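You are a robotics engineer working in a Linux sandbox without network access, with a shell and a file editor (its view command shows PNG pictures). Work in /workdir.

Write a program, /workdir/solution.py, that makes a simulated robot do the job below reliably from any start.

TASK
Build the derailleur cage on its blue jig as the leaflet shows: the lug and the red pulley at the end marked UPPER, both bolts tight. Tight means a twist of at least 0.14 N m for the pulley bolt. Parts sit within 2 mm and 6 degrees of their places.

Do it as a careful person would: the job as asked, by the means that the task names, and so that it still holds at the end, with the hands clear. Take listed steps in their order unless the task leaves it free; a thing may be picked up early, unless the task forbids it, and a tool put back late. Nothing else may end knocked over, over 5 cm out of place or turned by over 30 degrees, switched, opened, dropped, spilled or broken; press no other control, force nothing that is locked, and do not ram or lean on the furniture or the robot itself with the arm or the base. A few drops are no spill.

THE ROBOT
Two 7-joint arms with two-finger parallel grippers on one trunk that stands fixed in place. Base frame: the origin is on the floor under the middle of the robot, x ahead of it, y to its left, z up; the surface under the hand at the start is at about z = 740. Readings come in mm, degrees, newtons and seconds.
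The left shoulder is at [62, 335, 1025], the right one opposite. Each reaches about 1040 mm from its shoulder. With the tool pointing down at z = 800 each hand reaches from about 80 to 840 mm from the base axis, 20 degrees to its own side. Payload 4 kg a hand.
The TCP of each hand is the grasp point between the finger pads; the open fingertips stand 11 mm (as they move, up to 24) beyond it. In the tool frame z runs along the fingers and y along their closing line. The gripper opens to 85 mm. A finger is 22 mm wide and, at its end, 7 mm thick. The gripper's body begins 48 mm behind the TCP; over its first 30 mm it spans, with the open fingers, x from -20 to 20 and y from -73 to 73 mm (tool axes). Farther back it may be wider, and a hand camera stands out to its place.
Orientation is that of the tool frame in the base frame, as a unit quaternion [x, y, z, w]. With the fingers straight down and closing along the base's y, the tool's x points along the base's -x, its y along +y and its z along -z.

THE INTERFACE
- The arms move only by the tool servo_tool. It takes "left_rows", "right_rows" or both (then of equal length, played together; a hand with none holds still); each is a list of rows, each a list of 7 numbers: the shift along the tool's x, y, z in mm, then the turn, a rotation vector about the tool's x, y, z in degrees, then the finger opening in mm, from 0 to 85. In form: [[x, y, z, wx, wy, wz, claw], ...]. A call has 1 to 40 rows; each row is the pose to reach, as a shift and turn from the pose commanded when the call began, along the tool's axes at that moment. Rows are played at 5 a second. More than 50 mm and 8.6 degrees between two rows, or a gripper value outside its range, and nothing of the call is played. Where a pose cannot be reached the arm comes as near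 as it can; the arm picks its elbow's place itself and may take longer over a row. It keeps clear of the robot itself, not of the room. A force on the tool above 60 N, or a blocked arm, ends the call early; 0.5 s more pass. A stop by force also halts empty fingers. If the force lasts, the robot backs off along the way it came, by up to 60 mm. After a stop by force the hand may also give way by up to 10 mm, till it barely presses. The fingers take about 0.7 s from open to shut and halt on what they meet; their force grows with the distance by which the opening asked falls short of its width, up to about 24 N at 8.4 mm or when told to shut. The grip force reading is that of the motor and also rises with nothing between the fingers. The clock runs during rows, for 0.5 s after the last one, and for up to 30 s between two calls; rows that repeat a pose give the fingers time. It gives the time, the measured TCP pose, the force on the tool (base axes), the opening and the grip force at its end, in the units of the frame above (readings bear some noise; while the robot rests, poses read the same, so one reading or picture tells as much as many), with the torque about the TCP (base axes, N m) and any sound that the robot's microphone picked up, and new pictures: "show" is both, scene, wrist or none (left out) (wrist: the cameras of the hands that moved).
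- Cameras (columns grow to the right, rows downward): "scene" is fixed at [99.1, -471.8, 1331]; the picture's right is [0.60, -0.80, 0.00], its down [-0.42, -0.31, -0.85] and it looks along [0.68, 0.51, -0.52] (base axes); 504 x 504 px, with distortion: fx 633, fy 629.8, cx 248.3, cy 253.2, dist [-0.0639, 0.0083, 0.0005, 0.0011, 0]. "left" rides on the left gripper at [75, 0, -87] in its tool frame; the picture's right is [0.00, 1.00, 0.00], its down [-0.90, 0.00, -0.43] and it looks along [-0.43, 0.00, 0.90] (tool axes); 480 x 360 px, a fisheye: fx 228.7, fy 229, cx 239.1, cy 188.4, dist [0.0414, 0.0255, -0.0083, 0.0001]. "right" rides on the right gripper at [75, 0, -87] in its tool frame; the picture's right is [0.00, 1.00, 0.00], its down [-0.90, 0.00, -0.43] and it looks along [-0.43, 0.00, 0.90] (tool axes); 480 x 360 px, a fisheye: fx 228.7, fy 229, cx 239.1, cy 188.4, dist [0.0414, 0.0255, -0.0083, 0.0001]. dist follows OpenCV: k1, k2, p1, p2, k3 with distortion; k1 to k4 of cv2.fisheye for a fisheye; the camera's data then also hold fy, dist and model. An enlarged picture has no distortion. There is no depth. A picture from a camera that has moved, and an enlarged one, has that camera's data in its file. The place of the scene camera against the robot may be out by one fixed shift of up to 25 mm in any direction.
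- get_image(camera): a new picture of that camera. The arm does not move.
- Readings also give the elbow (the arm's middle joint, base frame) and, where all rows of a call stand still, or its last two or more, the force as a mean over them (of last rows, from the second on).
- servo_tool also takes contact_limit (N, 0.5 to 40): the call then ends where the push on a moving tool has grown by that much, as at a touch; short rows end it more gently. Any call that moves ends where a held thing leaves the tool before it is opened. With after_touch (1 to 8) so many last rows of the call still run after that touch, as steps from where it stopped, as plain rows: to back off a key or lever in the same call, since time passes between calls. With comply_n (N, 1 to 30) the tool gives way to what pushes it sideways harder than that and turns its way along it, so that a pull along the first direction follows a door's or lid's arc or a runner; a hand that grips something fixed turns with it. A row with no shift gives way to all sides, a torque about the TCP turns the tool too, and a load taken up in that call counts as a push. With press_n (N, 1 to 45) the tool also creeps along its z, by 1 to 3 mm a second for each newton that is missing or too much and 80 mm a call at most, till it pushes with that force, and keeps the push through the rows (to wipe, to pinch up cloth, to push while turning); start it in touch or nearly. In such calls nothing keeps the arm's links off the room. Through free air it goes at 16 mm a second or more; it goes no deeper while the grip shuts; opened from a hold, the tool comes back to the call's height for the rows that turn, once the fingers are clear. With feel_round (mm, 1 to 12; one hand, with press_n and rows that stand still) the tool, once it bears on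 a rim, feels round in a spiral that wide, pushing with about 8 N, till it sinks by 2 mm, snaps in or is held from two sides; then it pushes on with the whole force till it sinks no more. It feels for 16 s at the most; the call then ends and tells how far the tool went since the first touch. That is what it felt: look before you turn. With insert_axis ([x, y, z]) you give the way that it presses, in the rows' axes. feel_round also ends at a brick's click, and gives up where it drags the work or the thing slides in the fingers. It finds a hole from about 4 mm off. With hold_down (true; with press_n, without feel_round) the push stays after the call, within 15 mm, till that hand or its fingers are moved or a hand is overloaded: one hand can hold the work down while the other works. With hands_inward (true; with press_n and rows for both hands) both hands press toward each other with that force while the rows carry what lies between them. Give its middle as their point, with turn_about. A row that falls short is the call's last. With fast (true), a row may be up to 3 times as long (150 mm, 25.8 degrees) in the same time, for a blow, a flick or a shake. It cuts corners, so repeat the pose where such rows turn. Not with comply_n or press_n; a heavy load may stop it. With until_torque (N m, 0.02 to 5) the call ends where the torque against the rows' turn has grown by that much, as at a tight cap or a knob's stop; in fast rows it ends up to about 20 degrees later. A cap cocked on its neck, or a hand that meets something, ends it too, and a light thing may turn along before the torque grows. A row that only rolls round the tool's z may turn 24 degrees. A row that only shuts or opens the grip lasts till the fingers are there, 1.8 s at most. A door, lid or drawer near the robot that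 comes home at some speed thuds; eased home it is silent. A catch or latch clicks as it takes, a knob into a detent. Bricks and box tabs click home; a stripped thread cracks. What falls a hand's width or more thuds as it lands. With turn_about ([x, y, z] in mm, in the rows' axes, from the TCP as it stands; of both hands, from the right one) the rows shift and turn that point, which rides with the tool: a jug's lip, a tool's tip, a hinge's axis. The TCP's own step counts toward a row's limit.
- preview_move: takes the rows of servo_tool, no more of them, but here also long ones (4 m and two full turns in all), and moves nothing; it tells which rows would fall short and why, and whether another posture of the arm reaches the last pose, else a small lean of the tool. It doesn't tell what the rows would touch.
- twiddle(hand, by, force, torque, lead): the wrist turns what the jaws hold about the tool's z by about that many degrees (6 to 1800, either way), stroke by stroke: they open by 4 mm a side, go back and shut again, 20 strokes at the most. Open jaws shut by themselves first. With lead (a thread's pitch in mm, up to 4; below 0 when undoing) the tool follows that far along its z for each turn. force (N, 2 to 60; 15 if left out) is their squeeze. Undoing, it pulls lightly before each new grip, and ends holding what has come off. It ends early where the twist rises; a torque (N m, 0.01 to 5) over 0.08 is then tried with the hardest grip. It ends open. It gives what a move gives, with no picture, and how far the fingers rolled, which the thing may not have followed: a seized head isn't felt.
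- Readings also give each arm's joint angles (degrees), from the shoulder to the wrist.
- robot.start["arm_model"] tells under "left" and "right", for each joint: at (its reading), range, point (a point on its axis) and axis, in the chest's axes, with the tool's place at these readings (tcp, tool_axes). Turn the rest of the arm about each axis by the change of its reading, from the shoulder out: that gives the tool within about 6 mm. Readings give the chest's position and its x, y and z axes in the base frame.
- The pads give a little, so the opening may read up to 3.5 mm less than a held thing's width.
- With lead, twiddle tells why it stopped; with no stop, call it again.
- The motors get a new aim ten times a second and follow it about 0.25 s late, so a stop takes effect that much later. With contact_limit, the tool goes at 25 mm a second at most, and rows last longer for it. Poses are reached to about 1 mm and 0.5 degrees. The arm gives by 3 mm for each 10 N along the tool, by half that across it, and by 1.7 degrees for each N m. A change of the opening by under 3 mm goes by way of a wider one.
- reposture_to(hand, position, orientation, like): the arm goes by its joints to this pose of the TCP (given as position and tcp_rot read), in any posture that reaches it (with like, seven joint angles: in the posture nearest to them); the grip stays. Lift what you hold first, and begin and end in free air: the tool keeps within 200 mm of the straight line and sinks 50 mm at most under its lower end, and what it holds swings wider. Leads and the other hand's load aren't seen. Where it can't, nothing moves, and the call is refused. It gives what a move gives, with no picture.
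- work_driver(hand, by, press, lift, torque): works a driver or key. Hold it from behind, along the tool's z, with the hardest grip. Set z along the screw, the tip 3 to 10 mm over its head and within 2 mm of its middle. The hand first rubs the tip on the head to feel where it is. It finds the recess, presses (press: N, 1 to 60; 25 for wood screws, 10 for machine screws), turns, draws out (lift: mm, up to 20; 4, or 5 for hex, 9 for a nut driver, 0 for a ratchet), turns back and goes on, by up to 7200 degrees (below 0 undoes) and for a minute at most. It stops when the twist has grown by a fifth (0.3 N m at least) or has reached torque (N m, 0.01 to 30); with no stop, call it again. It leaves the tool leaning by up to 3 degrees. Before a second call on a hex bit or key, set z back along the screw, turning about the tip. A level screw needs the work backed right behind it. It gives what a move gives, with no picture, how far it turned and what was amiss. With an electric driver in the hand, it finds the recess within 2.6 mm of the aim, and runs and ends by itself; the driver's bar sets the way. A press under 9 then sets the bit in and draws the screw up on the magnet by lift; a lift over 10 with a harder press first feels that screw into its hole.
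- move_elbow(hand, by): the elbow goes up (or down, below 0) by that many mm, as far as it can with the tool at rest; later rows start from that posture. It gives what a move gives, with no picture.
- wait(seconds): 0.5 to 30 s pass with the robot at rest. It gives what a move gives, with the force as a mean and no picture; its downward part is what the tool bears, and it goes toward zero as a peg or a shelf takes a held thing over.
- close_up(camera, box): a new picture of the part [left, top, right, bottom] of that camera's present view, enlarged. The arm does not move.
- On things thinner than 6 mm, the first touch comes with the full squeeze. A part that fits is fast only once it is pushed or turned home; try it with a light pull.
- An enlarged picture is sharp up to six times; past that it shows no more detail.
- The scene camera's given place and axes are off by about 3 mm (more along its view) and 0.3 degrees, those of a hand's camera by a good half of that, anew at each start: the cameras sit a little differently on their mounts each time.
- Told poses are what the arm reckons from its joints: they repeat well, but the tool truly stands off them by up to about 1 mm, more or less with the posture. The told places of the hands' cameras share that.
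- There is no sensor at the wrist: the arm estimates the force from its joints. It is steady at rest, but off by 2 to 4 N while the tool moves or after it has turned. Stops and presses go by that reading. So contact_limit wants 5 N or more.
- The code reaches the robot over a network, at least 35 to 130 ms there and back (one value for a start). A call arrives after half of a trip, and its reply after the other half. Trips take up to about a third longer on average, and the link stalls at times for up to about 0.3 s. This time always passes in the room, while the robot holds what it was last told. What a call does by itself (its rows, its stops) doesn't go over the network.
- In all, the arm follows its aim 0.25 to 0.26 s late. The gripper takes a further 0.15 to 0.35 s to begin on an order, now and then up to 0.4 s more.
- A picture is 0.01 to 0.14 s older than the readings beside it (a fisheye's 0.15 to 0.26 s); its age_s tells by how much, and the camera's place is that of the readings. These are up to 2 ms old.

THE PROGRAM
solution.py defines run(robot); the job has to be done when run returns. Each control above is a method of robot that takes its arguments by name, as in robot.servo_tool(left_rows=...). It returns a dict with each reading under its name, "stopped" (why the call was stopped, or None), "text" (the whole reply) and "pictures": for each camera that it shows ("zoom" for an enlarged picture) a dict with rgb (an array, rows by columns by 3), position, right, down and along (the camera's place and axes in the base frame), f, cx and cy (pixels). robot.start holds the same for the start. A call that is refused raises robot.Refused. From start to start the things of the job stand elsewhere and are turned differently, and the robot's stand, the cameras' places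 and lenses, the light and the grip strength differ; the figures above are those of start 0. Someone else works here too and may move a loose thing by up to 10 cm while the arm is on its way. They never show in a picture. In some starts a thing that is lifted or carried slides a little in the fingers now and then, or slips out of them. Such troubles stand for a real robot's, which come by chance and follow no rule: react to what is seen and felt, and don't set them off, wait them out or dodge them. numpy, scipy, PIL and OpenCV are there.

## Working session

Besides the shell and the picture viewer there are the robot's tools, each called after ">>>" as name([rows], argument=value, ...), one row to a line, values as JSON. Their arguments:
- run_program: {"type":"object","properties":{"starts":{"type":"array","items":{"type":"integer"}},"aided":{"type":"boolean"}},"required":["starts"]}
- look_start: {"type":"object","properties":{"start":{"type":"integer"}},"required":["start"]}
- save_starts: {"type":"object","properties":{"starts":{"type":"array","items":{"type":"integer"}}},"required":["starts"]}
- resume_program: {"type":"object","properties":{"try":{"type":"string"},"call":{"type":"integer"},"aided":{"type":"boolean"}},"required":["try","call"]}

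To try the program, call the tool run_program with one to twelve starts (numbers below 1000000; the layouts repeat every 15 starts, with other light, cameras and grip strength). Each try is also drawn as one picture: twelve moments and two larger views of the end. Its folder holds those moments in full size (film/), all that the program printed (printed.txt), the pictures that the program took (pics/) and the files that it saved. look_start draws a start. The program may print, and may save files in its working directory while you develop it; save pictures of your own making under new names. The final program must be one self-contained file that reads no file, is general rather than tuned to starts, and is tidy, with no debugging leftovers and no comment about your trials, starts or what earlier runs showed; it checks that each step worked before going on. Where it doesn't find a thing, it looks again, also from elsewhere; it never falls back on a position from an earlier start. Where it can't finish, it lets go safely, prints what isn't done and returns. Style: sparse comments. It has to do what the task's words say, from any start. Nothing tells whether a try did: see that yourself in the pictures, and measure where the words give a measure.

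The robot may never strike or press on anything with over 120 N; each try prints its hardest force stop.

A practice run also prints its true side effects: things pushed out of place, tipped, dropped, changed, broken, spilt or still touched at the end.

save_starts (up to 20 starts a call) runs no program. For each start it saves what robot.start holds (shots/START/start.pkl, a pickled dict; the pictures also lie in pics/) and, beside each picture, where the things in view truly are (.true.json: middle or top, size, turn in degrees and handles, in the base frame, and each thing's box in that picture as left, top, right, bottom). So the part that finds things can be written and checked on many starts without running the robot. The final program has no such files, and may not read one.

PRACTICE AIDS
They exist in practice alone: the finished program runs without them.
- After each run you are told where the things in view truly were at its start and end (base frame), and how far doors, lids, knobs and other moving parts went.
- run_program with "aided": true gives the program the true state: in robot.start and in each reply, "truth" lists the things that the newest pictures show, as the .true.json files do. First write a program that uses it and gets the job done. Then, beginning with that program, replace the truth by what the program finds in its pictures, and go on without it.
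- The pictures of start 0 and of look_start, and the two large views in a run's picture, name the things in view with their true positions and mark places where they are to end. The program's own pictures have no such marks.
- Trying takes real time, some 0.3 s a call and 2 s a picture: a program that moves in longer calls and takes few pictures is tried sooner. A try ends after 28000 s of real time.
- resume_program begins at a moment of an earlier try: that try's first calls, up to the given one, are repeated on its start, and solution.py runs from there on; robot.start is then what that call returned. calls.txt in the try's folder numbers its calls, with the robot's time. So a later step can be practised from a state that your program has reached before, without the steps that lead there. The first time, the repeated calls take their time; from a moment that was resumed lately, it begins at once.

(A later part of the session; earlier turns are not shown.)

```bash
cd /workdir; cat src/d_parts.py src/e_bench.py src/h_cell.py src/z_debug.py
```

```text
# ---------------------------------------------------------------- shapes of the parts

POST_X, POST_TOP, POST_BORE = 46., 12.5, 2.21
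PIN_X, PIN_TOP, JIG_SEAT, JIG_BASE = 11., 41.5, 34., 6.
JIG_HALF = (75., 35.)
TRAY_HALF, TRAY_TOP, TRAY_REST = (100., 80.), 8., 20.
BOLT_TIP, BOLT_LYING = -12., 78.5


def silhouette(contour, eye, low, high, chamfer):
    """The edges at which a chamfered slab with this contour ends, seen from the eye."""
    outward = contour[:, 6:]
    above = eye[2] - (low + high) / 2 + 1e-6
    slope = -((eye - contour[:, :3]) * outward).sum(1) / above
    steep = abs(slope) < 1
    edges = contour.copy()
    edges[:, 2] = np.where(slope > 0, high - chamfer * steep, low + chamfer * steep)
    edges[:, :3] -= outward * chamfer * ~steep[:, None]
    edges[:, 6:] = unit(outward + slope[:, None] * EZ)
    return edges


def cylinder(eye, radius, low, high, chamfer, count=40, centre=(0, 0, 0)):
    edges = [silhouette(arc(centre, radius, count), eye, low, high, chamfer)]
    toward = unit(eye - centre)
    flank = int(norm(toward[:2]) * (high - low - 2 * chamfer) * count / (7 * radius))
    for side in (-1, 1) if flank > 1 else ():
        out = side * unit(np.cross(EZ, toward))
        foot = centre + radius * out
        edges.append(line(foot + (low + chamfer) * EZ, foot + (high - chamfer) * EZ, flank, out))
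    return np.vstack(edges)


def bore(eye, centre, radius, half, chamfer, count):
    edges = silhouette(arc(centre, radius, count, hole=True), eye, -half, half, chamfer)
    way = eye - edges[:, :3]
    mouth = edges[:, :2] + way[:, :2] * (np.sign(eye[2]) * half - edges[:, 2:3]) / (way[:, 2:] + 1e-6)
    return edges[np.linalg.norm(mouth - vec(*centre)[:2], axis=1) < radius + chamfer + .01]


def both_sides(x0, x1, y, count, hole=False):
    return np.vstack([line((x0, side * y, 0), (x1, side * y, 0), count, (-side if hole else side) * EY)
                      for side in (-1, 1)])


def shield_outline(eye):
    return np.vstack([cylinder(eye, 10, -.8, .8, .4, 60),
                      arc((0, 0, .8 * np.sign(eye[2])), 3.9, 16, hole=True)])


def bush_outline(eye):
    return np.vstack([cylinder(eye, 6, -2.5, 2.5, .45, 48), bore(eye, (0, 0, 0), 3.5, 2.5, .45, 20)])


def head_face(eye):
    return np.vstack([arc((0, 0, -.2), 3.85, 36), arc((0, 0, 0), 2.55, 24, hole=True)])


def head_outline(eye):
    return placed(head_face(eye), Pose(3 * EZ))


def shaft_outline(eye, length=50):
    out = level(heading(eye) + 90)
    return np.vstack([line(2.15 * way + 1.5 * EZ, 2.15 * way + length * EZ, length - 2, way) for way in (-out, out)])


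def bit_outline(eye):
    return np.vstack([shaft_outline(eye, 14), arc((0, 0, 0), 2.1, 14, heading(eye) - 50, heading(eye) + 50)])


def bolt_outline(eye):
    """The flank of the head mirrors the table, so its end faces count wherever they show."""
    facing = unit(eye)[2]
    shank = cylinder(eye, 2.45, BOLT_TIP, -2, .8, 24)
    way = eye - shank[:, :3]
    under_head = shank[:, :2] + way[:, :2] * (-2 - shank[:, 2:3]) / (way[:, 2:] + 1e-6)
    shank = shank[(shank[:, 2] < -3) & ((np.linalg.norm(under_head, axis=1) > 4.3) | (facing < 0))]
    if facing > .75:
        return np.vstack([shank, head_outline(eye)])
    if facing < -.5:
        return np.vstack([shank, arc((0, 0, -1.9), 4.05, 32, heading(eye) - 145, heading(eye) + 145)])
    return np.vstack([shank, cylinder(eye, 4.1, -2, 3, .35, 40)])


def pulley_outline(teeth, radius):
    tooth = [line((radius, -.7, 0), (radius, .7, 0), 2, EX)]
    for side in (-1, 1):
        tooth.append(line((radius - .8, 1.68 * side, 0), (radius - 3.2, 2.2 * side, 0), 2, unit((.22, side, 0))))
    root = level(180 / teeth)
    tooth.append(arc((radius - 2.2) * root, 4, 3, 150 + 180 / teeth, 210 + 180 / teeth, hole=True))
    contour = np.vstack([placed(np.vstack(tooth), Pose(R=rot(360 * k / teeth * EZ))) for k in range(teeth)])

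    def outline(eye):
        return silhouette(contour, eye, -1.1, 1.1, .3)
    return outline


def tube_outline(eye):
    return arc((0, 0, 0), 3.5, 30, hole=True)


def post_mouth(eye, centre=(0, 0, 0)):
    return arc(centre, POST_BORE, 30, hole=True)


OUTER_CONTOUR = np.vstack([both_sides(-28, 28, 10, 14), arc((-POST_X, 0, 0), 16, 30, 65, 295),
                           arc((POST_X, 0, 0), 16, 12, 10, 115), arc((62.8, -14.1, 0), 8, 12, -110, 30),
                           both_sides(21, 29, 2.6, 3, True), both_sides(-29, -21, 2.6, 3, True)])
INNER_CONTOUR = np.vstack([both_sides(-32, 32, 10, 14), arc((-POST_X, 0, 0), 13, 24, 70, 290),
                           arc((POST_X, 0, 0), 13, 24, -110, 110),
                           both_sides(8, 23, 2.6, 5, True), both_sides(-23, -8, 2.6, 5, True)])


def outer_outline(eye):
    edges = silhouette(OUTER_CONTOUR, eye, -1.5, 1.5, .35)
    mouths = [post_mouth(eye, (x, 0, POST_TOP)) for x in (-POST_X, POST_X) if unit(eye)[2] > .3]
    return np.vstack([edges, *mouths])


def inner_outline(eye):
    return np.vstack([silhouette(INNER_CONTOUR, eye, -1.5, 1.5, .35),
                      *(bore(eye, (side * POST_X, 0, 0), 3.6, 1.5, .35, 12) for side in (-1, 1))])


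def slab_contour(half_length, half_width, count):
    ends = placed(both_sides(8 - half_width, half_width - 8, half_length, count), Pose(R=rot(90 * EZ)))
    return np.vstack([both_sides(8 - half_length, half_length - 8, half_width, count), ends])


def jig_base_outline(eye):
    return silhouette(slab_contour(*JIG_HALF, 16), eye, 0, JIG_BASE, .5)


def tray_outline(eye):
    return silhouette(slab_contour(*TRAY_HALF, 20), eye, 0, TRAY_TOP, .5)


def jig_top_outline(eye):
    edges = []
    for side in (-1, 1):
        edges += [arc((side * POST_X, 0, JIG_SEAT), 11, 30), arc((side * PIN_X, 0, PIN_TOP), 1.65, 16),
                  cylinder(eye, 3, JIG_SEAT, PIN_TOP - 3, 0, 20, vec(side * PIN_X, 0, 0))]
    return np.vstack(edges)


class Solid:
    """A box, grown by a radius in its own x and y."""

    def __init__(self, pose, half, radius=0.):
        self.pose, self.half, self.radius = pose, vec(*half), radius

    def moved(self, pose):
        return Solid(pose @ self.pose, self.half, self.radius)

    def rim(self):
        ring = arc((0, 0, 0), self.radius, 24) if self.radius else both_sides(-self.half[0], *self.half[:2], 20)
        return self.pose(np.vstack([ring[:, :3] + side * self.half[2] * EZ for side in (-1, 1)]))

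    def distance(self, points):
        x, y, z = np.moveaxis(abs(self.pose.local(points)) - self.half, -1, 0)
        return corner_distance(corner_distance(x, y) - self.radius, z)


def corner_distance(a, b):
    return np.where((a > 0) & (b > 0), np.sqrt(a * a + b * b), np.maximum(a, b))


def disc(x, y, radius, low, high):
    return Solid(Pose((x, y, (low + high) / 2)), (0, 0, (high - low) / 2), radius)


def clearance(solids, points, enough=30.):
    """The distance from each point to the nearest solid, as far as it matters."""
    points = np.asarray(points, float)
    low, high = points.reshape(-1, 3).min(0), points.reshape(-1, 3).max(0)
    nearest = np.full(points.shape[:-1], enough)
    for solid in solids:
        if solid.distance((low + high) / 2) < norm(high - low) / 2 + enough:
            nearest = np.minimum(nearest, solid.distance(points))
    return nearest


def turned(period, step):
    return [rot(yaw * EZ) for yaw in np.arange(0, period - 1e-6, step)]


def tipped(tilts, step=30):
    return [rot(yaw * EZ) @ rot(tilt * EY) for tilt in tilts for yaw in range(0, 360, step)]


class Kind:
    """A sort of part. `under` is how far below its middle the fingertips may reach."""

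    def __init__(self, name, outline, solids, width, under, resting, leaning=(), teeth=0):
        self.name, self.outline, self.solids, self.teeth = name, outline, solids, teeth
        self.width, self.under, self.resting, self.leaning = width, under, resting, list(leaning)
        self.hull = np.vstack([solid.rim() for solid in solids])
        self.reach, self.foot = np.linalg.norm(self.hull, axis=1).max(), -self.hull[:, 2].min()
        self.is_large, self.is_plate = self.reach > 20, self.reach > 50
        self.contrast = 2. if self.is_plate else 3.5


def pulley(name, teeth, radius):
    resting = turned(360 / teeth, 60 / teeth)
    return Kind(name, pulley_outline(teeth, radius), [disc(0, 0, radius, -1.1, 1.1), disc(0, 0, 9, -2.5, 2.5)],
                2 * radius, 11, resting, [tip @ R for tip in tipped((18, 42), 60) for R in resting], teeth)


def plate_solids(boss):
    return [Solid(Pose(), (POST_X, 10, 1.5))] + [disc(x, 0, boss, -1.5, 1.5) for x in (-POST_X, POST_X)]


SHIELD = Kind('dust shield', shield_outline, [disc(0, 0, 10, -.85, .85)], 20, 4.3, [np.eye(3)],
              tipped((25, 45, 65)) + tipped((88,), 10))
BUSH = Kind('bush', bush_outline, [disc(0, 0, 6, -2.5, 2.5)], 12, 4, [np.eye(3)], tipped((40, 90)))
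BOLT = Kind('bolt', bolt_outline, [disc(0, 0, 4, -3, 3), disc(0, 0, 2, BOLT_TIP, -3)], 8, 7.3,
            [np.eye(3), rot(180 * EX)], tipped((25, 55, 125, 155)) + tipped((BOLT_LYING,), 12))
BOLT_CORE = Kind('bolt', lambda eye: bolt_outline(eye) * np.r_[.8, .8, np.ones(7)], BOLT.solids, 8, 8,
                 tipped((BOLT_LYING,), 12))
HEAD = Kind('bolt head', head_outline, BOLT.solids, 8, 1, [np.eye(3)])
DRIVER = Kind('driver', bit_outline, [disc(0, 0, 13.5, 64, 135.5), disc(0, 0, 2.5, 0, 64)], 26, 13, [np.eye(3)])
RED, PURPLE = pulley('red pulley', 11, 24.5), pulley('purple pulley', 13, 28.5)
OUTER = Kind('outer plate', outer_outline, plate_solids(16) + [disc(62.8, -14.1, 8, -1.5, 1.5)]
             + [disc(x, 0, 3, 1.5, POST_TOP) for x in (-POST_X, POST_X)], 20, 11, turned(360, 4),
             [R @ rot(turn) for turn in (35 * EX, -35 * EX, 20 * EY, -20 * EY) for R in turned(360, 4)])
INNER = Kind('inner plate', inner_outline, plate_solids(13), 20, 9, turned(180, 4),
             [R @ rot(turn) for turn in (35 * EX, 20 * EY) for R in turned(360, 4)])


class Part:
    def __init__(self, kind, pose):
        self.kind, self.pose = kind, pose

    @property
    def solids(self):
        return [solid.moved(self.pose) for solid in self.kind.solids]

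    @property
    def bottom(self):
        return self.pose(self.kind.hull)[:, 2].min()


# ---------------------------------------------------------------- the jig, the trays and what stands around

TABLE = 740.
DRIVER_TUBE, TUBE_TOP, TUBE_DEPTH = (70., -48.), 53.5, 45.
JIG = [Solid(Pose(), (17, 7.5, JIG_SEAT)), *(disc(x, 0, 11, 0, JIG_SEAT) for x in (-POST_X, POST_X))]
PARTS_TRAY = [*(disc(-72, y, 5.6, 0, TRAY_REST) for y in (-57, -19, 19, 57)),
              *(disc(-38, y, 5, 0, TRAY_REST) for y in (-40, 40)),
              *(disc(10, y, 9, 0, TRAY_REST) for y in (-38, 40)),
              *(disc(68, y, 4, 0, 23) for y in (15, 55)), disc(*DRIVER_TUBE, 10, 0, TUBE_TOP)]
PLATE_TRAY = [Solid(Pose((x, y, 0)), (half, 3.8, TRAY_REST)) for x, half in ((-50, 20), (45, 15.5)) for y in (-27, 27)]


class Trouble(Exception):
    """A setback that another attempt may overcome."""


class Stuck(Exception):
    """The job cannot go on."""


def cool_patches(view, centre, half, excess, known=()):
    """Outlines of the large areas that are bluer than the wood, each with whether it is darker too."""
    top, held = view.from_above(centre, half, 2.)
    if held.mean() < .05:
        return []
    rgb = smooth(top.rgb, .8) + 10
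    coolness = np.log(rgb[..., 2] / rgb[..., 0])
    mask = held & (coolness > np.percentile(coolness[held], 25) + excess)
    mask &= (rgb[..., 0] < 255) | (rgb[..., 2] > 230)
    wood = np.median(rgb[..., 0][held & ~mask])
    mask &= clearance(known, top.on_plane(np.dstack(np.indices(mask.shape)[::-1]), centre[2])) > 8
    filled = np.zeros(mask.shape, np.uint8)
    cv2.drawContours(filled, outer_contours(mask), -1, 1, -1)
    patches, neck = [], np.ones((15, 15), np.uint8)
    for core in outer_contours(cv2.erode(filled, neck)):
        inside = cv2.dilate(cv2.drawContours(np.zeros_like(filled), [core], -1, 1, -1), neck) > 0
        patches.append((top.on_plane(outer_contours(inside)[0][:, 0], centre[2])[:, :2].astype(np.float32),
                        np.median(rgb[..., 0][inside]) < .7 * wood))
    return patches


def rectangle(patch):
    middle, sides, yaw = cv2.minAreaRect(patch)
    return Pose((*middle, TABLE), rot((yaw + 90 * (sides[1] > sides[0])) * EZ)), vec(max(sides), min(sides)) / 2


def slabs(views, centre, window, half, excesses):
    """Rough poses of the rectangles of that size."""
    found = []
    for view in views:
        for excess in excesses:
            for patch, _ in cool_patches(view, centre, window, excess):
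                pose, size = rectangle(patch)
                found.append((norm(size - half), pose))
    poses = []
    for error, pose in sorted(found, key=lambda entry: entry[0]):
        if error < 11 and all(gap(pose.p, other.p) > 30 for other in poses):
            poses.append(pose)
    return poses


def fit_slab(views, outline, pose):
    return fit_pose(colour_sights(views), outline, pose, (9, 9, .01, .01, .01, 5), (6, 4, 2, 1.2), 8.)[0]


def brightness(views, points):
    values = [sample(view.rgb, view.project(points))[view.shows(points)] for view in views]
    return float(np.vstack([*values, np.zeros((1, 3))]).mean())


def labelled_end_first(views, base):
    """The jig's frame: seen from the side of the labels, UPPER (x) is on the left."""
    labels = np.array([(x * side, y, JIG_BASE) for side in (-1, 1) for x in range(32, 62, 2) for y in range(19, 29)])
    frames = [base, base @ Pose(R=rot(180 * EZ))]
    return max(frames, key=lambda frame: brightness(views, frame(labels)))


def neighbour_solids(patch, dark, toward):
    """A long edge that faces the work is the foot of a standing card; another dark patch is a tray of tall things."""
    hull = cv2.approxPolyDP(cv2.convexHull(patch), 4, True)[:, 0]
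    corners = np.c_[hull, np.full(len(hull), TABLE)]
    a, b = max(zip(corners, np.roll(corners, -1, 0)), key=lambda edge: np.cross(edge[1] - toward, edge[0] - toward)[2])
    if norm(b - a) > 250:
        frame = Pose((a + b) / 2, rot(heading(b - a) * EZ) @ rot(-20 * EX))
        return [Solid(frame @ Pose((0, 75, 140)), (norm(b - a) / 2 + 8, 75, 146))]
    pose, half = rectangle(patch)
    return [Solid(pose, (*half, 120))] if dark else []


class Bench:
    """What is known to stand where."""

    def __init__(self, jig, plate_tray, parts_tray, views):
        self.jig, self.plate_tray, self.parts_tray = jig, plate_tray, parts_tray
        self.loose, self.fitted, self.neighbours, self.failed_poses = [], {}, [], []
        self.place_fixtures()
        own = np.array([slab.pose.p + 10 * EZ for slab in self.slabs])
        for view in views:
            for patch, dark in cool_patches(view, jig.p + 100 * EX, vec(250, 480), .25, self.slabs):
                self.neighbours += [s for s in neighbour_solids(patch, dark, jig.p) if s.distance(own).min() > 70]
        self.place_fixtures()

    def place_fixtures(self):
        jig, trays = self.jig, (self.plate_tray, self.parts_tray)
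        self.slabs = [Solid(jig, (*JIG_HALF, JIG_BASE))] + [Solid(tray, (*TRAY_HALF, TRAY_TOP)) for tray in trays]
        self.fixed = self.slabs + self.neighbours + [Solid(Pose(jig.p - 50 * EZ), (2000, 2000, 50))]
        for frame, solids in zip((jig, *trays), (JIG, PLATE_TRAY, PARTS_TRAY)):
            self.fixed += [solid.moved(frame) for solid in solids]
        self.tube_mouth = self.parts_tray((*DRIVER_TUBE, TUBE_TOP))
        self.driver = Part(DRIVER, Pose(self.tube_mouth - TUBE_DEPTH * EZ)).solids
        self.screws = [disc(*(slab.half[:2] - 7.5) * (x, y), 4, 0, slab.half[2] + 2).moved(slab.pose)
                       for slab in self.slabs for x in (-1, 1) for y in (-1, 1)]

    def solids(self, loose=True, without=None):
        parts = [*self.fitted.values(), *(self.loose if loose else [])]
        return self.fixed + self.driver + [solid for part in parts if part is not without for solid in part.solids]

    def seated(self, kind, end):
        return next(part for step, part in self.fitted.items() if (step.kind, step.end) == (kind, end))

    def seat(self, step):
        return self.jig @ Pose((step.end * POST_X, 0, JIG_SEAT + 1.5 + step.seat))

    def missing(self, kind):
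        return sum(step.kind is kind and step not in self.fitted for step in STEPS)

    def holds_one_at(self, kind, point):
        return any(part.kind is kind and gap(part.pose.p, point) < 7 for part in self.fitted.values())

    def covers(self, part):
        """Whether another part is in the way of lifting this one."""
        others = [solid for other in (*self.fitted.values(), *self.loose) if other is not part for solid in other.solids]
        return clearance(others, part.pose(part.kind.hull) + np.arange(2, 45)[:, None, None] * EZ).min() < -.55

    def free_spot(self):
        spots = [self.jig((x, y, 0)) for y in (150, 110) for x in (0, -45, 45)]
        others = [solid for part in self.loose for solid in part.solids]
        return max(spots, key=lambda spot: clearance(others, spot, 80.))

    def floor_at(self, point):
        return TABLE + max([0.] + [slab.half[2] for slab in self.slabs if slab.distance(at_height(point, TABLE)) < 0])


def recognise_bench(views):
    for pose in slabs(views, vec(640, 0, TABLE + JIG_BASE), vec(300, 550), JIG_HALF, (1., 1.15, 1.3)):
        jig = labelled_end_first(views, fit_slab(views, jig_base_outline, pose))
        rough = slabs(views, jig.p + TRAY_TOP * EZ, vec(250, 400), TRAY_HALF, (.3, .45))
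        trays = [fit_slab(views, tray_outline, tray) for tray in rough if gap(tray.p, jig.p) < 260]
        if len(trays) == 2:
            trays = [Pose(tray.p, rot(wrap(tray.yaw, 180) * EZ)) for tray in trays]
            return Bench(jig, *sorted(trays, key=lambda tray: -jig.local(tray.p)[0]), views)
    return None


# ---------------------------------------------------------------- moving about and looking around

FREE_AIR = TABLE + 200
STATIONS = (((-130, 70), (-20, -60)), ((-70, 15), (-70, -125)), ((0, 60), (-140, -90)), ((-50, 70), (-90, -80)),
            ((-140, 20), (-10, -70)))


class Cell:
    """The robot at its bench."""

    def __init__(self, robot):
        self.arms = [Arm(robot, name) for name in ('left', 'right')]
        self.bench = self.plan = None
        self.last_seen, self.mistaken, self.stations, self.stowing_yaw = {}, [], cycle(STATIONS), 0.

    def other(self, arm):
        return self.arms[arm is self.arms[0]]

    def nearest_arm(self, point, bias):
        """The bias favours the arm that is at work already."""
        return min(self.arms, key=lambda arm: gap(arm.shoulder, point) + bias * arm.parked)

    def travel(self, arm, goal, claw=None, alone=True):
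        if alone:
            self.park(self.other(arm))
        if arm.twisted and not arm.held and gap(arm.aim.p, goal.p) > 90 and goal.p[2] < FREE_AIR:
            self.travel(arm, overhead(arm, at_height((3 * arm.aim.p + arm.shoulder) / 4, FREE_AIR)), alone=False)
        claw = arm.claw if claw is None else claw
        load = [arm.held.pose(arm.held.kind.hull[::3])] if arm.held else []
        poses = route(self.bench, arm, goal, max(claw, arm.opening), load)
        arm.parked = False
        if claw > arm.claw + 12 and arm.aim.p[2] < TABLE + 110:
            arm.move(*poses[:len(poses) // 2 + 1])
            poses = poses[len(poses) // 2:]
        arrived = arm.move(*poses, claw=claw, settle=2)
        if arm.held:
            check_hold(self, arm)
        if not arrived and not arm.move(goal, settle=2, contact_limit=12):
            raise Trouble(f'the {arm.name} hand did not get where it was sent')
        if arm.twisted and not arm.held and goal.p[2] >= FREE_AIR:
            arm.untwist()

    def park(self, arm):
        if not arm.parked:
            self.travel(arm, Pose((400, self.bench.jig.p[1] - 45 + 435 * arm.side, 1010), tool_axes(0)), alone=False)
            arm.parked = True

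    def find_bench(self):
        for arm in self.arms:
            arm.calibrate()
        for x, y, lean in ((520, 200, 30), (560, 150, 22), (480, 260, 28)):
            views = []
            for arm in self.arms:
                arm.move(Pose((x, y * arm.side, 1010), tool_axes(0, lean)), settle=2)
                if arm.twisted:
                    arm.untwist()
                if not arm.calibrated:
                    arm.calibrate()
                views.append(arm.look())
            keep('bench', views=views)  #D
            self.bench = recognise_bench(views)
            if self.bench:
                return
        raise Trouble('the jig and its trays are not in sight')

    def survey(self, centre, kinds):
        """Looks from two stations for parts of these kinds around a place."""
        bench, centre = self.bench, at_height(centre, TABLE + 10)
        arm = self.nearest_arm(centre, 40)
        small = not all(kind.is_large for kind in kinds)
        stations = []
        for x, y in next(self.stations):
            eye = centre + (max(x, 390 - centre[0]), y * arm.side, 290)
            poses = [within_reach(arm, Pose(eye - R @ CAMERA_MOUNT.p, R))
                     for R in (tool_axes(0, lean) for lean in (25, 15, 5))]
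            self.travel(arm, min(poses, key=lambda pose: max(strain(arm, pose), 2)), WIDE_OPEN)
            tiles = grid((-115, 0, 115), (-115, 0, 115), 0) if small else []
            stations.append([arm.zoom(centre, 170 if small else 140)] + [arm.zoom(centre + tile, 75) for tile in tiles])
        bench.loose = [part for part in bench.loose if part.kind not in kinds or gap(part.pose.p, centre) > 200]
        keep('survey', stations=stations, kinds=[k.name for k in kinds], centre=centre)  #D
        for part in inventory(bench, stations, kinds, self.mistaken):
            bench.loose = [old for old in bench.loose if gap(old.pose.p, part.pose.p) > 5] + [part]
            judge('found', part)  #D
        return [views[0] for views in stations]

    def take_stock(self):
        bench = self.bench
        views = self.survey(bench.plate_tray.p, [INNER, OUTER])
        bench.plate_tray = fit_slab(views, tray_outline, bench.plate_tray)
        views = self.survey(bench.parts_tray((30, 15, 0)), [PURPLE, RED, SHIELD, BUSH, BOLT])
        bench.parts_tray = fit_slab(views, tray_outline, bench.parts_tray)
        bench.place_fixtures()

    def find(self, kind):
        """The loose parts of a kind; where none is known, it looks until it has one."""
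        bench = self.bench
        home = bench.plate_tray if kind.is_plate else bench.parts_tray
        places = [self.last_seen.get(kind, home((60, 15, 0))), bench.jig((0, -50, 0)), bench.jig((0, 110, 0)),
                  home((60, 15, 0)), home((-130, 30, 0)), home((0, 130 * np.sign(home.p[1] - bench.jig.p[1]), 0)),
                  2 * bench.jig.p - home.p]
        for count, place in enumerate(places[:1] + 2 * places):
            if any(part.kind is kind for part in bench.loose):
                break
            if count > len(places):
                self.mistaken = []
            self.survey(place, [kind])
        return [part for part in bench.loose if part.kind is kind]

    def inspect(self, arm, hover, kind, guess, claw, sideways=0):
        """The part's pose, seen from beside the hover pose and from there; None where it is not there."""
        views = []
        for pose in (side_look(self.bench, arm, hover, guess.p, sideways), hover):
            self.travel(arm, pose, claw)
            views.append(arm.zoom(guess.p, kind.reach + 12))
        score, pose = triangulate(self.bench, views, kind, guess, 7)
        note('inspect', kind.name, pose.p - guess.p, tilt_of(pose.axis), score)  #D
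        keep('inspect', views=views, kind=kind.name, guess=guess, fit=pose, score=score)  #D
        return pose if score > LIKELY - .07 else None

    def measure(self, arm, outline, guess, radius, spots=((0, 0, 0),), floor=5.):
        """The pose of something level, from enlarged pictures of some spots on it."""
        views = [arm.zoom(guess(spot), radius) for spot in spots]
        shifts = [slide_search(view, outline, [guess], 5, floor)[0] for view in views]
        pose = guess.shifted(np.mean([found.p - guess.p for _, found in shifts], 0))
        pose, share = fit_pose(colour_sights(views), outline, pose, (3, 3, .01, .01, .01, 2), (1.6, 1., .5, .3, .25))
        note('measure', pose.p, pose.p - guess.p, pose.yaw, np.array([s for s, _ in shifts]), share)  #D
        keep('measure', views=views, outline=outline.__name__, guess=guess, fit=pose)  #D
        return pose if best_of(shifts)[0] > .3 + floor / 50 else None


import pickle as _pk, time as _time
np.set_printoptions(precision=2, suppress=True, linewidth=200)
_N = [0]; _ELB = [380]; _LOG = []
def note(*a):
    print(f'[{_N[0]}]', *[round(x, 2) if isinstance(x, float) else x for x in a], flush=True)
def keep(tag, **data):
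    with open('keep.pkl', 'ab') as f: _pk.dump((_N[0], tag, _plain(data)), f)
def _plain(x):
    if isinstance(x, Pose): return ('Pose', x.p, x.R)
    if isinstance(x, View): return ('View', {k: _plain(v) for k, v in x.__dict__.items() if not k.startswith('_')})
    if isinstance(x, dict): return {k: _plain(v) for k, v in x.items()}
    if isinstance(x, list): return [_plain(v) for v in x]
    return x
def _filled(r):
    st = dict(r.start); st['pictures'] = dict(st.get('pictures') or {})
    for c in ('left', 'right', 'scene'):
        if c not in st['pictures']: st['pictures'][c] = r.get_image(camera=c)['pictures'][c]; _N[0] += 1
    return st
class Counted:
    def __init__(s, r):
        _ROBOT.append(s); s._r = r; s.start = _filled(r); s.Refused = r.Refused; s.truth = r.start.get('truth')
    def __getattr__(s, n):
        f = getattr(s._r, n)
        def call(**k):
            _N[0] += 1
            r = f(**k)
            if 'left_elbow' in r and r['left_elbow'][1] > _ELB[0] + 15: _ELB[0] = r['left_elbow'][1]; note('elbow', r['left_elbow'], r['left_position'])
            if r.get('truth'): s.truth = r['truth']
            extra = [l for l in r['text'].split('\n') if not l.startswith(('time_s', 'left_', 'right_', 'chest', 'left joints', 'right joints')) and 'of its own' not in l and l.strip()]
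            if extra and n not in ('preview_move', 'get_image'): note('  ' + n, ' | '.join(extra).replace('the force on the tool changed by as much as was asked; the commanded pose now lies on the row\'s line, as far along as the tool got', 'touch'))
            return r
        return call
def quiet(): print('.'+' '*2600+'.')

_ROBOT = []
_NM = {'dust shield': 'dust shield', 'pulley bush': 'bush', 'pulley bolt': 'bolt', 'upper pulley': 'red pulley', 'lower pulley': 'purple pulley', 'outer cage plate': 'outer plate', 'inner cage plate': 'inner plate', 'hex driver': 'driver'}
def judge(tag, part):
    T = [t for t in (_ROBOT[0].truth or []) if _NM.get(t['name']) == part.kind.name] if _ROBOT else []
    c = part.pose({'bolt': (0, 0, -4.5), 'outer plate': (4.4, -3, 5.5)}.get(part.kind.name, (0, 0, 0)))
    if not T: return note('  ' + tag, part.kind.name, part.pose.p, round(tilt_of(part.pose.axis))) if tag == 'found' else None
    t = min(T, key=lambda t: norm(c - t['centre']))
    note('  T', tag, part.kind.name, t['centre'], 'err', np.round(c - t['centre'], 1), 'tilt', round(tilt_of(part.pose.axis)), t['tilt'], 'yaw', round(part.pose.yaw), t['yaw'])
def _yl(P): return round(Arm.yaw_of(P.R)), round(float(np.degrees(np.arcsin(P.R[2, 0]))))
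def show_plan(plan, part): return f'{plan.arm.name} pick{_yl(plan.grasp)} drop{_yl(plan.drop)} local{np.round(plan.grasp.local(part.pose.p) - (0, 0, tip_length(part.kind.width)), 1)} open {plan.opening} {plan.shallow}'
def judge_bolts(arm, socket, *a):
    r = _ROBOT[0]; o = []
    if r.truth and not a:
        r.get_image(camera='left' if arm.name == 'right' else 'right')
        o = [(t['name'][:3], int(t['yaw']), t['tilt'], int(t['foot_top_z'][0])) for t in r.truth if t['name'] in ('outer cage plate', 'hex driver') or t['name'] == 'pulley bolt' and gap(t['centre'], socket) < 9]
    note('  turn', *a, np.round(arm.pose(arm.held.pose.p) - socket, 1), arm.force, *o)
```

```bash
cd /workdir; cat src/a_geom.py src/f_find.py src/g_plan.py
```

```text
"""Builds the derailleur cage on its jig. Lengths are in mm, angles in degrees."""
from collections import namedtuple
from contextlib import suppress
from copy import copy
from functools import lru_cache
from itertools import cycle, product

import cv2
import numpy as np
from scipy.spatial.transform import Rotation

EX, EY, EZ = np.eye(3)


def vec(*values):
    return np.array(values, float)


def unit(v):
    v = np.asarray(v, float)
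    return v / np.maximum(np.linalg.norm(v, axis=-1, keepdims=True), 1e-12)


def norm(v):
    return float(np.linalg.norm(v))


def gap(a, b):
    return norm(np.asarray(a)[:2] - np.asarray(b)[:2])


def at_height(p, z):
    return vec(p[0], p[1], z)


def rot(turn):
    return cv2.Rodrigues(np.radians(np.asarray(turn, float)))[0]


def turn_of(R):
    return Rotation.from_matrix(R).as_rotvec(degrees=True)


def heading(v):
    return float(np.degrees(np.arctan2(v[1], v[0])))


def level(yaw):
    return vec(np.cos(np.radians(yaw)), np.sin(np.radians(yaw)), 0)


def wrap(angle, period=360.):
    return (angle + period / 2) % period - period / 2


def tilt_of(axis):
    return float(np.degrees(np.arccos(np.clip(axis[2], -1, 1))))


def tipping(pose, tilt):
    """The turn that brings a pose's axis to this tilt."""
    return rot(unit(np.cross(pose.axis, EZ)) * (tilt_of(pose.axis) - tilt))


def tool_axes(yaw, lean=0.):
    """Fingers down, the camera on the side `yaw`; with `lean` the tips swing out to that side."""
    return rot(yaw * EZ) @ rot(-lean * EY) @ np.diag([1., -1., -1.])


class Pose:
    def __init__(self, p=(0, 0, 0), R=np.eye(3)):
        self.p, self.R = np.array(p, float), np.array(R, float)

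    def __matmul__(self, other):
        return Pose(self(other.p), self.R @ other.R)

    def __call__(self, points):
        return np.asarray(points, float) @ self.R.T + self.p

    def local(self, points):
        return (np.asarray(points, float) - self.p) @ self.R

    def inverse(self):
        return Pose(-self.p @ self.R, self.R.T)

    def shifted(self, by):
        return Pose(self.p + by, self.R)

    def nudged(self, step):
        return Pose(self.p + step[:3], rot(step[3:6]) @ self.R)

    @property
    def yaw(self):
        return heading(self.R[:, 0])

    @property
    def axis(self):
        return self.R[:, 2]


# ---------------------------------------------------------------- finding the parts

SEARCH_LEVEL, LIKELY, SURE = TABLE + 16, .52, .65


def upright(kind, R):
    """Of the attitudes that look alike, the one with the part's axis up."""
    return R @ rot(180 * EX) if R[2, 2] < 0 and kind not in (BOLT, BOLT_CORE, OUTER) else R


def levelled(R):
    return rot(heading(R[:, 0] + np.cross(R[:, 1], EZ)) * EZ)


def fit_part(views, kind, pose, spread):
    pixel = 1 / min(view.scale(pose.p) for view in views)
    reaches = np.maximum((1.2, .7, .4, .25), pixel * vec(4, 3, 2, 2))
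    return fit_pose(colour_sights(views), kind.outline, pose, spread, reaches)[0]


def agreement(views, kind, pose, span=.6):
    return float(np.mean([slide_search(view, kind.outline, [pose], span, kind.contrast)[0][0] for view in views]))


def settled(bench, kind, pose):
    """Puts a measured pose down on the surface next to it."""
    hull = pose(kind.hull)
    lowest = hull[hull[:, 2].argmin()]
    rise = min((height - lowest[2] for height in (TABLE, bench.floor_at(lowest), bench.floor_at(pose.p),
                                                  TABLE + TRAY_REST)), key=abs)
    return pose.shifted(rise * EZ) if -3 < rise < 6 else pose


def stable(bench, kind, pose):
    """Whether something bears the part; a tilted one needs that on both sides."""
    hull = pose(np.vstack([kind.hull, kind.hull * (.5, .5, 1)]))
    borne = hull[clearance(bench.solids(loose=False), hull) < 2.5]
    if len(borne) == 0 or not 7 < tilt_of(pose.axis) < 75:
        return len(borne) > 0
    return np.ptp(borne[:, 2]) > 5 and borne[:, 2].min() < TABLE + TRAY_TOP + 2


def matches(views, kind, poses, span):
    """Scores and places at which each of these poses fits both pictures best."""
    found = []
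    for (score, pose), (other_score, other) in zip(*(slide_search(view, kind.outline, poses, span, kind.contrast)
                                                     for view in views)):
        point, miss = crossing([view.pose.p for view in views], [pose.p, other.p])
        found.append((score + other_score - .2 * max(miss - .7, 0), Pose(point, pose.R)))
    return found


def triangulate(bench, views, kind, guess, span):
    """How well the part fits two pictures, and its pose."""
    attitudes = kind.resting + kind.leaning
    if kind.is_plate:
        attitudes = [rot((guess.yaw + turn) * EZ) @ R for R in attitudes if abs(R[1, 0]) < 1e-6
                     for turn in np.arange(-6, 7)]
    guesses = matches(views, kind, [Pose(guess.p, R) for R in attitudes], span)
    fits = []
    for flat in (True, False):
        ranked = sorted((guess for guess in guesses if (abs(guess[1].axis[2]) > .999) == flat), key=lambda g: -g[0])
        for _, guess in ranked[:2 if flat else 3]:
            pose = fit_part(views, kind, guess, (3, 3, 3, *[.01 if flat else 15] * 2, 5))
            lying = kind in (BOLT, BOLT_CORE) and 67 < tilt_of(pose.axis) < 100
            pose.R = tipping(pose, BOLT_LYING) @ pose.R if lying else upright(kind, pose.R)
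            if flat or 7 < tilt_of(pose.axis) < 173:
                seen, pose = pose, settled(bench, kind, pose)
                score = agreement(views, kind, seen) - .04 * (not flat) - .03 * max(norm(pose.p - seen.p) - 1.5, 0)
                faint = lying or kind is BOLT and pose.axis[2] < -.99
                fits.append((score + (.16 * faint if stable(bench, kind, pose) else -.15), pose))
    if kind is BOLT and bench.floor_at(guess.p) == TABLE:
        fits.append(triangulate(bench, [view.by_hue() for view in views], BOLT_CORE, guess, max(span, 6)))
    return best_of(fits)


def central(views, point):
    return min(views, key=lambda view: abs(view.project(point) - view.size / 2).max())


def scanned(views, kind, attitudes):
    pitch, least = (kind.reach / 45, .22) if kind.is_large else (.45, .4)
    hits = [hit for view in views
            for hit in sightings(view, kind.outline, attitudes, SEARCH_LEVEL, pitch, kind.contrast, least)]
    return sorted(hits, key=lambda hit: -hit[0])[:12 if kind.is_large else 40]


def small_hints(spots, kind):
    """Spots of about the part's size, and the ends of larger ones, where it may touch something else."""
    hints = []
    for spot in spots:
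        pose, (long, short) = rectangle(spot)
        spare = long - kind.width / 2
        if -.15 * kind.width - 1 < spare < 12 and short > .12 * kind.width:
            for shift in (0, -spare, spare) if spare > 2.5 else (0,):
                place = at_height(pose(shift * EX), SEARCH_LEVEL)
                hints.append((short / long - abs(spare) / 3, Pose(place - kind.solids[0].half[2] * EZ)))
    return hints


def paired(bench, eyes, hints):
    """Where hints from two stations meet, the likeliest first."""
    places = []
    for score, pose in hints[0]:
        for other_score, other in hints[1]:
            if gap(pose.p, other.p) < 25:
                place, miss = crossing(eyes, [pose.p, other.p])
                if miss < 2.5 and -8 < place[2] - bench.floor_at(place) < 55:
                    places.append((score + other_score - .1 * miss, Pose(place, pose.R)))
    return [pose for _, pose in sorted(places, key=lambda entry: -entry[0])]


def rounds_of_hints(stations, spots, kind):
    """The quick hints from each station first, then the thorough ones."""
    if kind.is_large:
        for attitudes in (kind.resting, kind.leaning):
            yield [scanned(views[:1], kind, attitudes) for views in stations]
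    else:
        yield [small_hints(seen, kind) for seen in spots]
        yield [scanned(views[1:], kind, kind.resting[:1]) for views in stations]


def candidates(bench, stations, spots, kind, known, tried):
    """Yields scores and parts, keeping off the known solids and the places that were tried."""
    for hints in rounds_of_hints(stations, spots, kind):
        enough = len(tried) + 12
        for guess in paired(bench, [views[0].pose.p for views in stations], hints):
            if (len(tried) == enough or any(gap(guess.p, place) < 3 for place in tried)
                    or clearance(bench.fixed, guess.p) < -6 or bench.holds_one_at(kind, guess.p)
                    or clearance(known, guess.p + np.outer(np.arange(-3, 12), EZ)).min() < .5):
                continue
            tried.append(guess.p)
            views = [views[0] if kind.is_large else central(views[1:], guess.p) for views in stations]
            score, pose = triangulate(bench, views, kind, guess, 3 + kind.reach / 20)
            note('   seen', kind.name, pose.p, tilt_of(pose.axis), pose.yaw, score)  #D
            if score > LIKELY and clearance(bench.fixed + known, pose.p) > 0 and not bench.holds_one_at(kind, pose.p):
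                yield score, Part(kind, pose)


def inventory(bench, stations, kinds, mistaken):
    """The loose parts in the pictures from two stations: of each a wide picture, then enlarged ones.

    Any small ring looks much like a bolt on its head, so the other kinds take precedence over bolts."""
    spots = [[spot for view in views[1:] for spot in bright_spots(view, SEARCH_LEVEL)] for views in stations]
    others = [*bench.fitted.values(), *(part for part in bench.loose if part.kind not in (*kinds, BOLT))]
    known = bench.screws + [solid for part in others for solid in part.solids]
    found = []
    for kind in kinds:
        wrong, wanted = [part.pose.p for part in mistaken if part.kind is kind], bench.missing(kind)
        twice_wrong = [place for place in wrong if sum(gap(place, other) < 3 for other in wrong) > 1]
        for score, part in candidates(bench, stations, spots, kind, known, twice_wrong):
            found.append((score + .2 * kind.is_large - .16 * (kind is BOLT), part))
            if score > SURE:
                known += part.solids
                wanted -= 1
            if wanted == 0:
                break
    parts = []
    for _, part in sorted(found, key=lambda entry: -entry[0]):
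        apart = all(clearance(other.solids, at_height(part.pose.p, other.pose.p[2])) > 0 for other in parts)
        if apart and sum(other.kind is part.kind for other in parts) < bench.missing(part.kind):
            parts.append(part)
    return parts


# ---------------------------------------------------------------- choosing grips and routes

UPPER_ARM, FOREARM, WRIST, FULL_REACH = 420., 315., 309.5, 727.
LEANS, OFFSETS = (-35, -30, -25, -20, -10, 0, 5, 10, 15, 20, 25, 30, 40, 50, 58), (0, -4, 4, -7.5, 7.5, -9.2, 9.2)
HOVER = 30.


def strain(arm, pose):
    """How awkward a pose is for the arm with its elbow up; infinite where it is out of reach."""
    way = pose.p - WRIST * pose.axis - arm.shoulder
    reach = norm(way)
    if not 300 < reach < FULL_REACH:
        return np.inf
    dip = np.degrees(np.arccos((reach ** 2 + FOREARM ** 2 - UPPER_ARM ** 2) / (2 * reach * FOREARM)))
    wrist = (rot(heading(way) * EZ) @ rot((tilt_of(way / reach) + dip) * EY)).T @ pose.R
    roll, bend, twist = abs(heading(wrist[:, 2])), tilt_of(wrist[:, 2]), abs(heading(wrist[2]))
    if roll > 135 or not 13 < bend < 112 or twist > 148 or abs(arm.yaw_of(pose.R)) > 170:
        return np.inf
    excesses = ((reach - 600) / 400, (reach - 705) / 25, (25 - bend) / 10, (roll - 70) / 60, (twist - 115) / 30,
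                (-arm.side * heading(way) - 48) / 8)
    return twist / 300 + np.maximum(excesses, 0).sum()


def within_reach(arm, pose):
    way = pose.p - WRIST * pose.axis - arm.shoulder
    excess = norm(way[:2]) - np.sqrt(max((FULL_REACH - 1) ** 2 - way[2] ** 2, 0))
    return pose.shifted(-max(excess, 0) * level(heading(way)))


def grid(*axes):
    return np.stack(np.meshgrid(*axes), -1).reshape(-1, len(axes)).astype(float)


def mirrored(points):
    return np.vstack([points, points * np.r_[1, -1, np.ones(points.shape[1] - 2)]])


def tip_points(opening, width):
    across = np.linspace(-11, 11, 7)
    return mirrored(np.vstack([grid(across, width / 2 + 1.5, tip_length(width)),
                               grid(across, opening / 2 + vec(2, 7), tip_length(opening))]))


@lru_cache(None)
def hand_points(opening):
    """Rows of a point on the hand behind the fingertips and the room that it wants."""
    half, tip = opening / 2, tip_length(opening)
    fingers = [grid(across, half + out, tip - back, 1.5 + back / 6) for back in (5.5, 10, 16, 26)
               for across, out in (((-11, 11), vec(2, 7)), ((-7, 0, 7), 10 + back / 4))]
    return mirrored(np.vstack([
        *fingers, grid((-16, 16), (half + 5, half + 24), tip - 40, 8), grid((-20, 20), (25, half + 36), -36, 12),
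        grid((-21, 21), (12, 36, half / 2 + 52), -58, 14), grid((50, 78, 105), (0, 24), (-74, -102, -130), 14),
        grid((-38, 0, 38), (15, 44), (-85, -120, -170, -230, -300), 14), grid(-65, (0, 28), (-110, -150), 14),
        grid(85, (15, 45), (-160, -210), 14)]))


def freedom(solids, poses, points):
    """The least share of its wanted room that a point has in any of these poses."""
    return (clearance(solids, [pose(points[:, :3]) for pose in poses]) / points[:, 3]).min()


def crowding(share):
    return 6 * max(1 - share, 0) ** 2 if share > .3 else np.inf


def hidden(solids, hand, point):
    camera = hand @ CAMERA_MOUNT
    across, down, _ = unit(camera.local(point))
    sight = point + np.outer(np.arange(8, 130, 6), unit(camera.p - point))
    return abs(across) > .7 or not -.6 < down < .42 or clearance(solids, sight).min() < 2.5


def way_out(grasp):
    """Upward, as far as the open fingers allow."""
    return unit(EZ - grasp.R[2, 1] * grasp.R[:, 1])


def cheapest(options, surcharge):
    """The least total of (cost, option) pairs, working out surcharges only while they can still win."""
    best = np.inf, None
    for cost, option in sorted(options, key=lambda entry: entry[0]):
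        if cost >= best[0]:
            break
        extra, result = surcharge(*option)
        if cost + extra < best[0]:
            best = cost + extra, result
    return best


Plan = namedtuple('Plan', 'arm grasp drop opening shallow')


def plan_transfer(bench, arms, part, frames, target, yaws, under):
    """The cheapest grip that takes one of the frames on the part to upright at the target, and its cost.

    The fingers close along the frame's y. `yaws` gives for each frame the yaws that it may end at."""
    kind = part.kind
    solids, least = bench.solids(without=part), -.3 * kind.solids[0].half[2]
    at_part, at_target = ([s for s in solids if s.distance(p) < 260] for p in (part.pose.p, target))

    def grip(lean, offset):
        sin, cos = level(lean)[1::-1]
        depth = min((under - 11 * abs(sin) - offset * sin) / cos, 8 if kind.is_large else 5)
        bite = depth - 7 * abs(sin) * (kind.teeth > 0)
        return Pose(-tool_axes(0, lean) @ (offset, 0, tip_length(kind.width) - depth), tool_axes(0, lean)), bite

    def weakness(bite):
        return min(max(2.5 - bite, 0) ** 1.7, 1.9 if kind is SHIELD else 6) + .026 * max(6 - bite, 0) ** 2

    def tightness(near, pose, opening):
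        tips = clearance(near, pose(tip_points(opening, kind.width)) + 2.2 * EZ).min() / 2.4
        room = min(tips, freedom(near, [pose, pose.shifted(HOVER * way_out(pose))], hand_points(opening)))
        return crowding(room) + sum(norm(old.p - pose.p) < 20 and norm(old.R - pose.R) < .3 for old in bench.failed_poses)

    @lru_cache(None)
    def drop(arm, lean, offset, ends):
        poses = [Pose(target, rot(yaw * EZ)) @ grips[lean, offset][0] for yaw in ends]
        return cheapest([(strain(arm, pose.shifted(HOVER * EZ)), [pose]) for pose in poses],
                        lambda pose: (tightness(at_target, pose, kind.width + 5), pose))

    def pick(arm, lean, offset, frame, ends, opening):
        cost, end = drop(arm, lean, offset, ends)
        if end is None:
            return cost, None
        grasp, bite = Pose(part.pose.p, frame) @ grips[lean, offset][0], grips[lean, offset][1]
        backs = np.arange(0, bite - least, .3)
        tips = grasp(tip_points(opening, kind.width)) - backs[:, None, None] * grasp.axis
        free = backs[clearance(at_part, tips, 3.).min(1) > .2]
        if len(free) == 0:
            return np.inf, None
        grasp, bite = grasp.shifted(-free[0] * grasp.axis), bite - free[0]
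        cost += tightness(at_part, grasp, opening) + 2 * hidden(at_part, grasp.shifted(HOVER * EZ), part.pose.p)
        shallow = free[0] > 0 and bite < 1.5
        # The flat ends of the fingers ride over a thin part on the floor; only their lower corners get hold of it.
        if shallow and kind is SHIELD:
            cost += 4 * (offset * grasp.R[2, 0] > -1.5) + 2 * (abs(offset) < 9) + 2 * (abs(grasp.R[2, 0]) > .45)
        return cost + weakness(bite) - weakness(bite + free[0]), Plan(arm, grasp, end, opening, shallow)

    grips = {(lean, offset): grip(lean, offset) for lean in LEANS for offset in OFFSETS[:1 if kind.teeth else None]}
    options = []
    for arm, (frame, ends), lean in product(arms, zip(frames, yaws), LEANS):
        hover = (Pose(part.pose.p, frame) @ grips[lean, 0][0]).shifted(HOVER * EZ)
        slant = tilt_of(-hover.axis)
        cost = strain(arm, hover) if slant < 63 else np.inf
        cost += abs(lean - 12) / 40 + max(slant - 25, 0) / 40 + 2 * abs(hover.R[2, 1]) + .4 * arm.parked
        cost += min(norm(hover.R - arm.aim.R) + gap(hover.p, arm.aim.p) / 100, .7)
        for offset, spare in product(OFFSETS, (8, 4)):
            bite = grips.get((lean, offset), (None, least))[1]
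            if bite > least:
                options.append((cost + (offset / 10) ** 2 + weakness(bite) + .6 * (spare < 8),
                                (arm, lean, offset, frame, ends, kind.width + spare)))
    return cheapest(options, pick)


def grip_yaws(kind):
    if kind.is_plate:
        return 0, 180
    return tuple(np.arange(90, 450, 180 / kind.teeth if kind.teeth else 15))


def plan_fitting(bench, arms, part, seat):
    kind, yaws = part.kind, grip_yaws(part.kind)
    if kind is INNER:
        yaws = sorted(yaws, key=lambda yaw: abs(wrap(part.pose.yaw + yaw - seat.yaw)))
    ends = [tuple(seat.yaw + vec(*([yaw] if kind is OUTER else yaws))) for yaw in yaws]
    under = kind.under + 4.7 * (kind is BOLT and tilt_of(part.pose.axis) > 45)
    return plan_transfer(bench, arms, part, [part.pose.R @ rot(yaw * EZ) for yaw in yaws], seat.p, ends, under)


def plan_laying(bench, arms, part):
    """Takes an awkward part to a free spot, where it falls flat; a bolt crosswise."""
    kind, tilt = part.kind, tilt_of(part.pose.axis)
    frames = [levelled(part.pose.R) @ rot(yaw * EZ) for yaw in grip_yaws(kind)]
    if kind is BOLT and tilt > 150:
        frames = [frame @ rot(turn * EY) for frame in frames for turn in (58, -58)]
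    elif not kind.is_plate and tilt > 10:
        turn = 0 if kind is BOLT else max(tilt - 35, 0)
        frames = [rot(heading(part.pose.axis) * EZ) @ rot(turn * EY) @ rot(yaw * EZ) for yaw in (0, 180)]
    ends = [(-85, 85) if kind is BOLT else (-90, -45, 0, 45, 90)] * len(frames)
    height = part.pose.p[2] - part.bottom + 7
    return plan_transfer(bench, arms, part, frames, bench.free_spot() + height * EZ, ends, height - .3)


def plan_dragging(bench, arms, part):
    """An arm, a pose that sets its shut fingertips on the part, and the shift that draws that into the open."""
    solids, body = bench.solids(without=part), part.kind.solids[0]

    def room(points, floor):
        walls = [solid for solid in solids if solid.rim()[:, 2].max() > floor + 2]
        return clearance(walls, np.maximum(points, (-np.inf, -np.inf, floor + 2)), 20.).min()

    def surcharge(arm, pose, shift):
        poses = [pose.shifted(t * shift) for t in (0, .2, .5, 1)] + [pose.shifted(shift + HOVER * EZ)]
        tips = room(np.vstack([pose(tip_points(0, 0)) for pose in poses]), part.bottom) / 3
        return crowding(min(tips, freedom(solids, poses, hand_points(0)))), (arm, pose, shift)

    hull, ways, options = part.pose(part.kind.hull), [], []
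    for yaw, length in product(part.pose.yaw + np.arange(0, 360, 30), (25, 45, 70)):
        shift = length * level(yaw)
        floor = min(bench.floor_at(part.pose.p + shift), part.bottom)
        rooms = [room(hull + t * shift, part.bottom) for t in np.linspace(0, 1, 8)]
        if min(rooms) > min(rooms[0], 0) - 1:
            ways.append((length / 50 - room(hull + shift + (floor - part.bottom) * EZ, floor) / 4, shift))
    spots = [part.pose(share * (body.half[0] + body.radius) * level(yaw) + body.half[2] * EZ)
             for share in (.1, .6) for yaw in range(0, 360, 180 if part.kind.is_plate else 90)]
    for arm, yaw, lean, spot in product(arms, range(-150, 151, 30), (-30, 15, 35, 55), spots):
        R = tool_axes(yaw, lean)
        pose = Pose(spot + 5 * EZ - R @ (-6 * np.sign(lean), 0, tip_length(0) - 5), R)
        cost = strain(arm, pose.shifted(HOVER * EZ)) + abs(lean) / 50 + gap(spot, part.pose.p) / 20
        options += [(cost + extra + strain(arm, pose.shifted(shift + HOVER * EZ)), (arm, pose, shift))
                    for extra, shift in sorted(ways, key=lambda way: way[0])[:6] if cost < np.inf]
    return cheapest(options, surcharge)[1]


def overhead(arm, point):
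    return within_reach(arm, Pose(point + (tip_length(0) + HOVER) * EZ, tool_axes(heading(point - arm.shoulder))))


def side_look(bench, arm, hover, point, sideways=0):
    """A second pose, near the hover pose, from which the camera sees the point."""
    yaw, solids = arm.yaw_of(hover.R), bench.solids()
    options = []
    for rank, turn in enumerate((90, -90, 180, 0) if sideways else (180, 130, -130, 90, -90, 0)):
        for rise in (25, 70):
            pose = within_reach(arm, hover.shifted(rise * EZ + (sideways or 55) * level(yaw + turn)))
            options.append((strain(arm, pose) + .3 * rank + rise / 50 - gap(pose.p, hover.p) / 20, [pose]))

    def surcharge(pose):
        room = min(freedom(solids, [pose], hand_points(30.)), clearance(solids, pose(tip_points(30, 0))).min() / 12)
        return crowding(room) + 10 * hidden(solids, pose, point + 2 * EZ), pose
    return cheapest(options, surcharge)[1] or within_reach(arm, hover.shifted(70 * EZ))


def route(bench, arm, goal, opening, load):
    """Up, across at the lowest clear height, and down."""
    hand, solids = hand_points(round(opening)), bench.solids()
    outer = np.vstack([tip_points(opening, 0), *load])
    points = np.vstack([hand, np.c_[outer, np.full(len(outer), 2.)]])
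    far = gap(arm.aim.p, goal.p) > 90
    wide = np.c_[points[:, :3], np.maximum(points[:, 3], 14 if far else 5)]
    options = []
    for rise, back in product(np.arange(0, 280, 20), (0, 50)):
        height = max(arm.aim.p[2], goal.p[2], (TABLE + 85) * far) + rise
        corners = [Pose(at_height(end.p - back * unit(end.p - arm.shoulder), height), end.R) for end in (arm.aim, goal)]
        poses = [within_reach(arm, pose) for pose in arm.path(corners + [goal], 12)]
        across = [pose for pose in poses if pose.p[2] > height - .1]
        share = min(freedom(solids, poses, points), freedom(solids, across, wide))
        options.append((share, [within_reach(arm, pose) for pose in arm.path(corners + [goal], 30)[:-1]] + [goal]))
        if share > min(1., freedom(solids, [arm.aim, goal], points)) - .1:
            break
    return best_of(options)[1]
```

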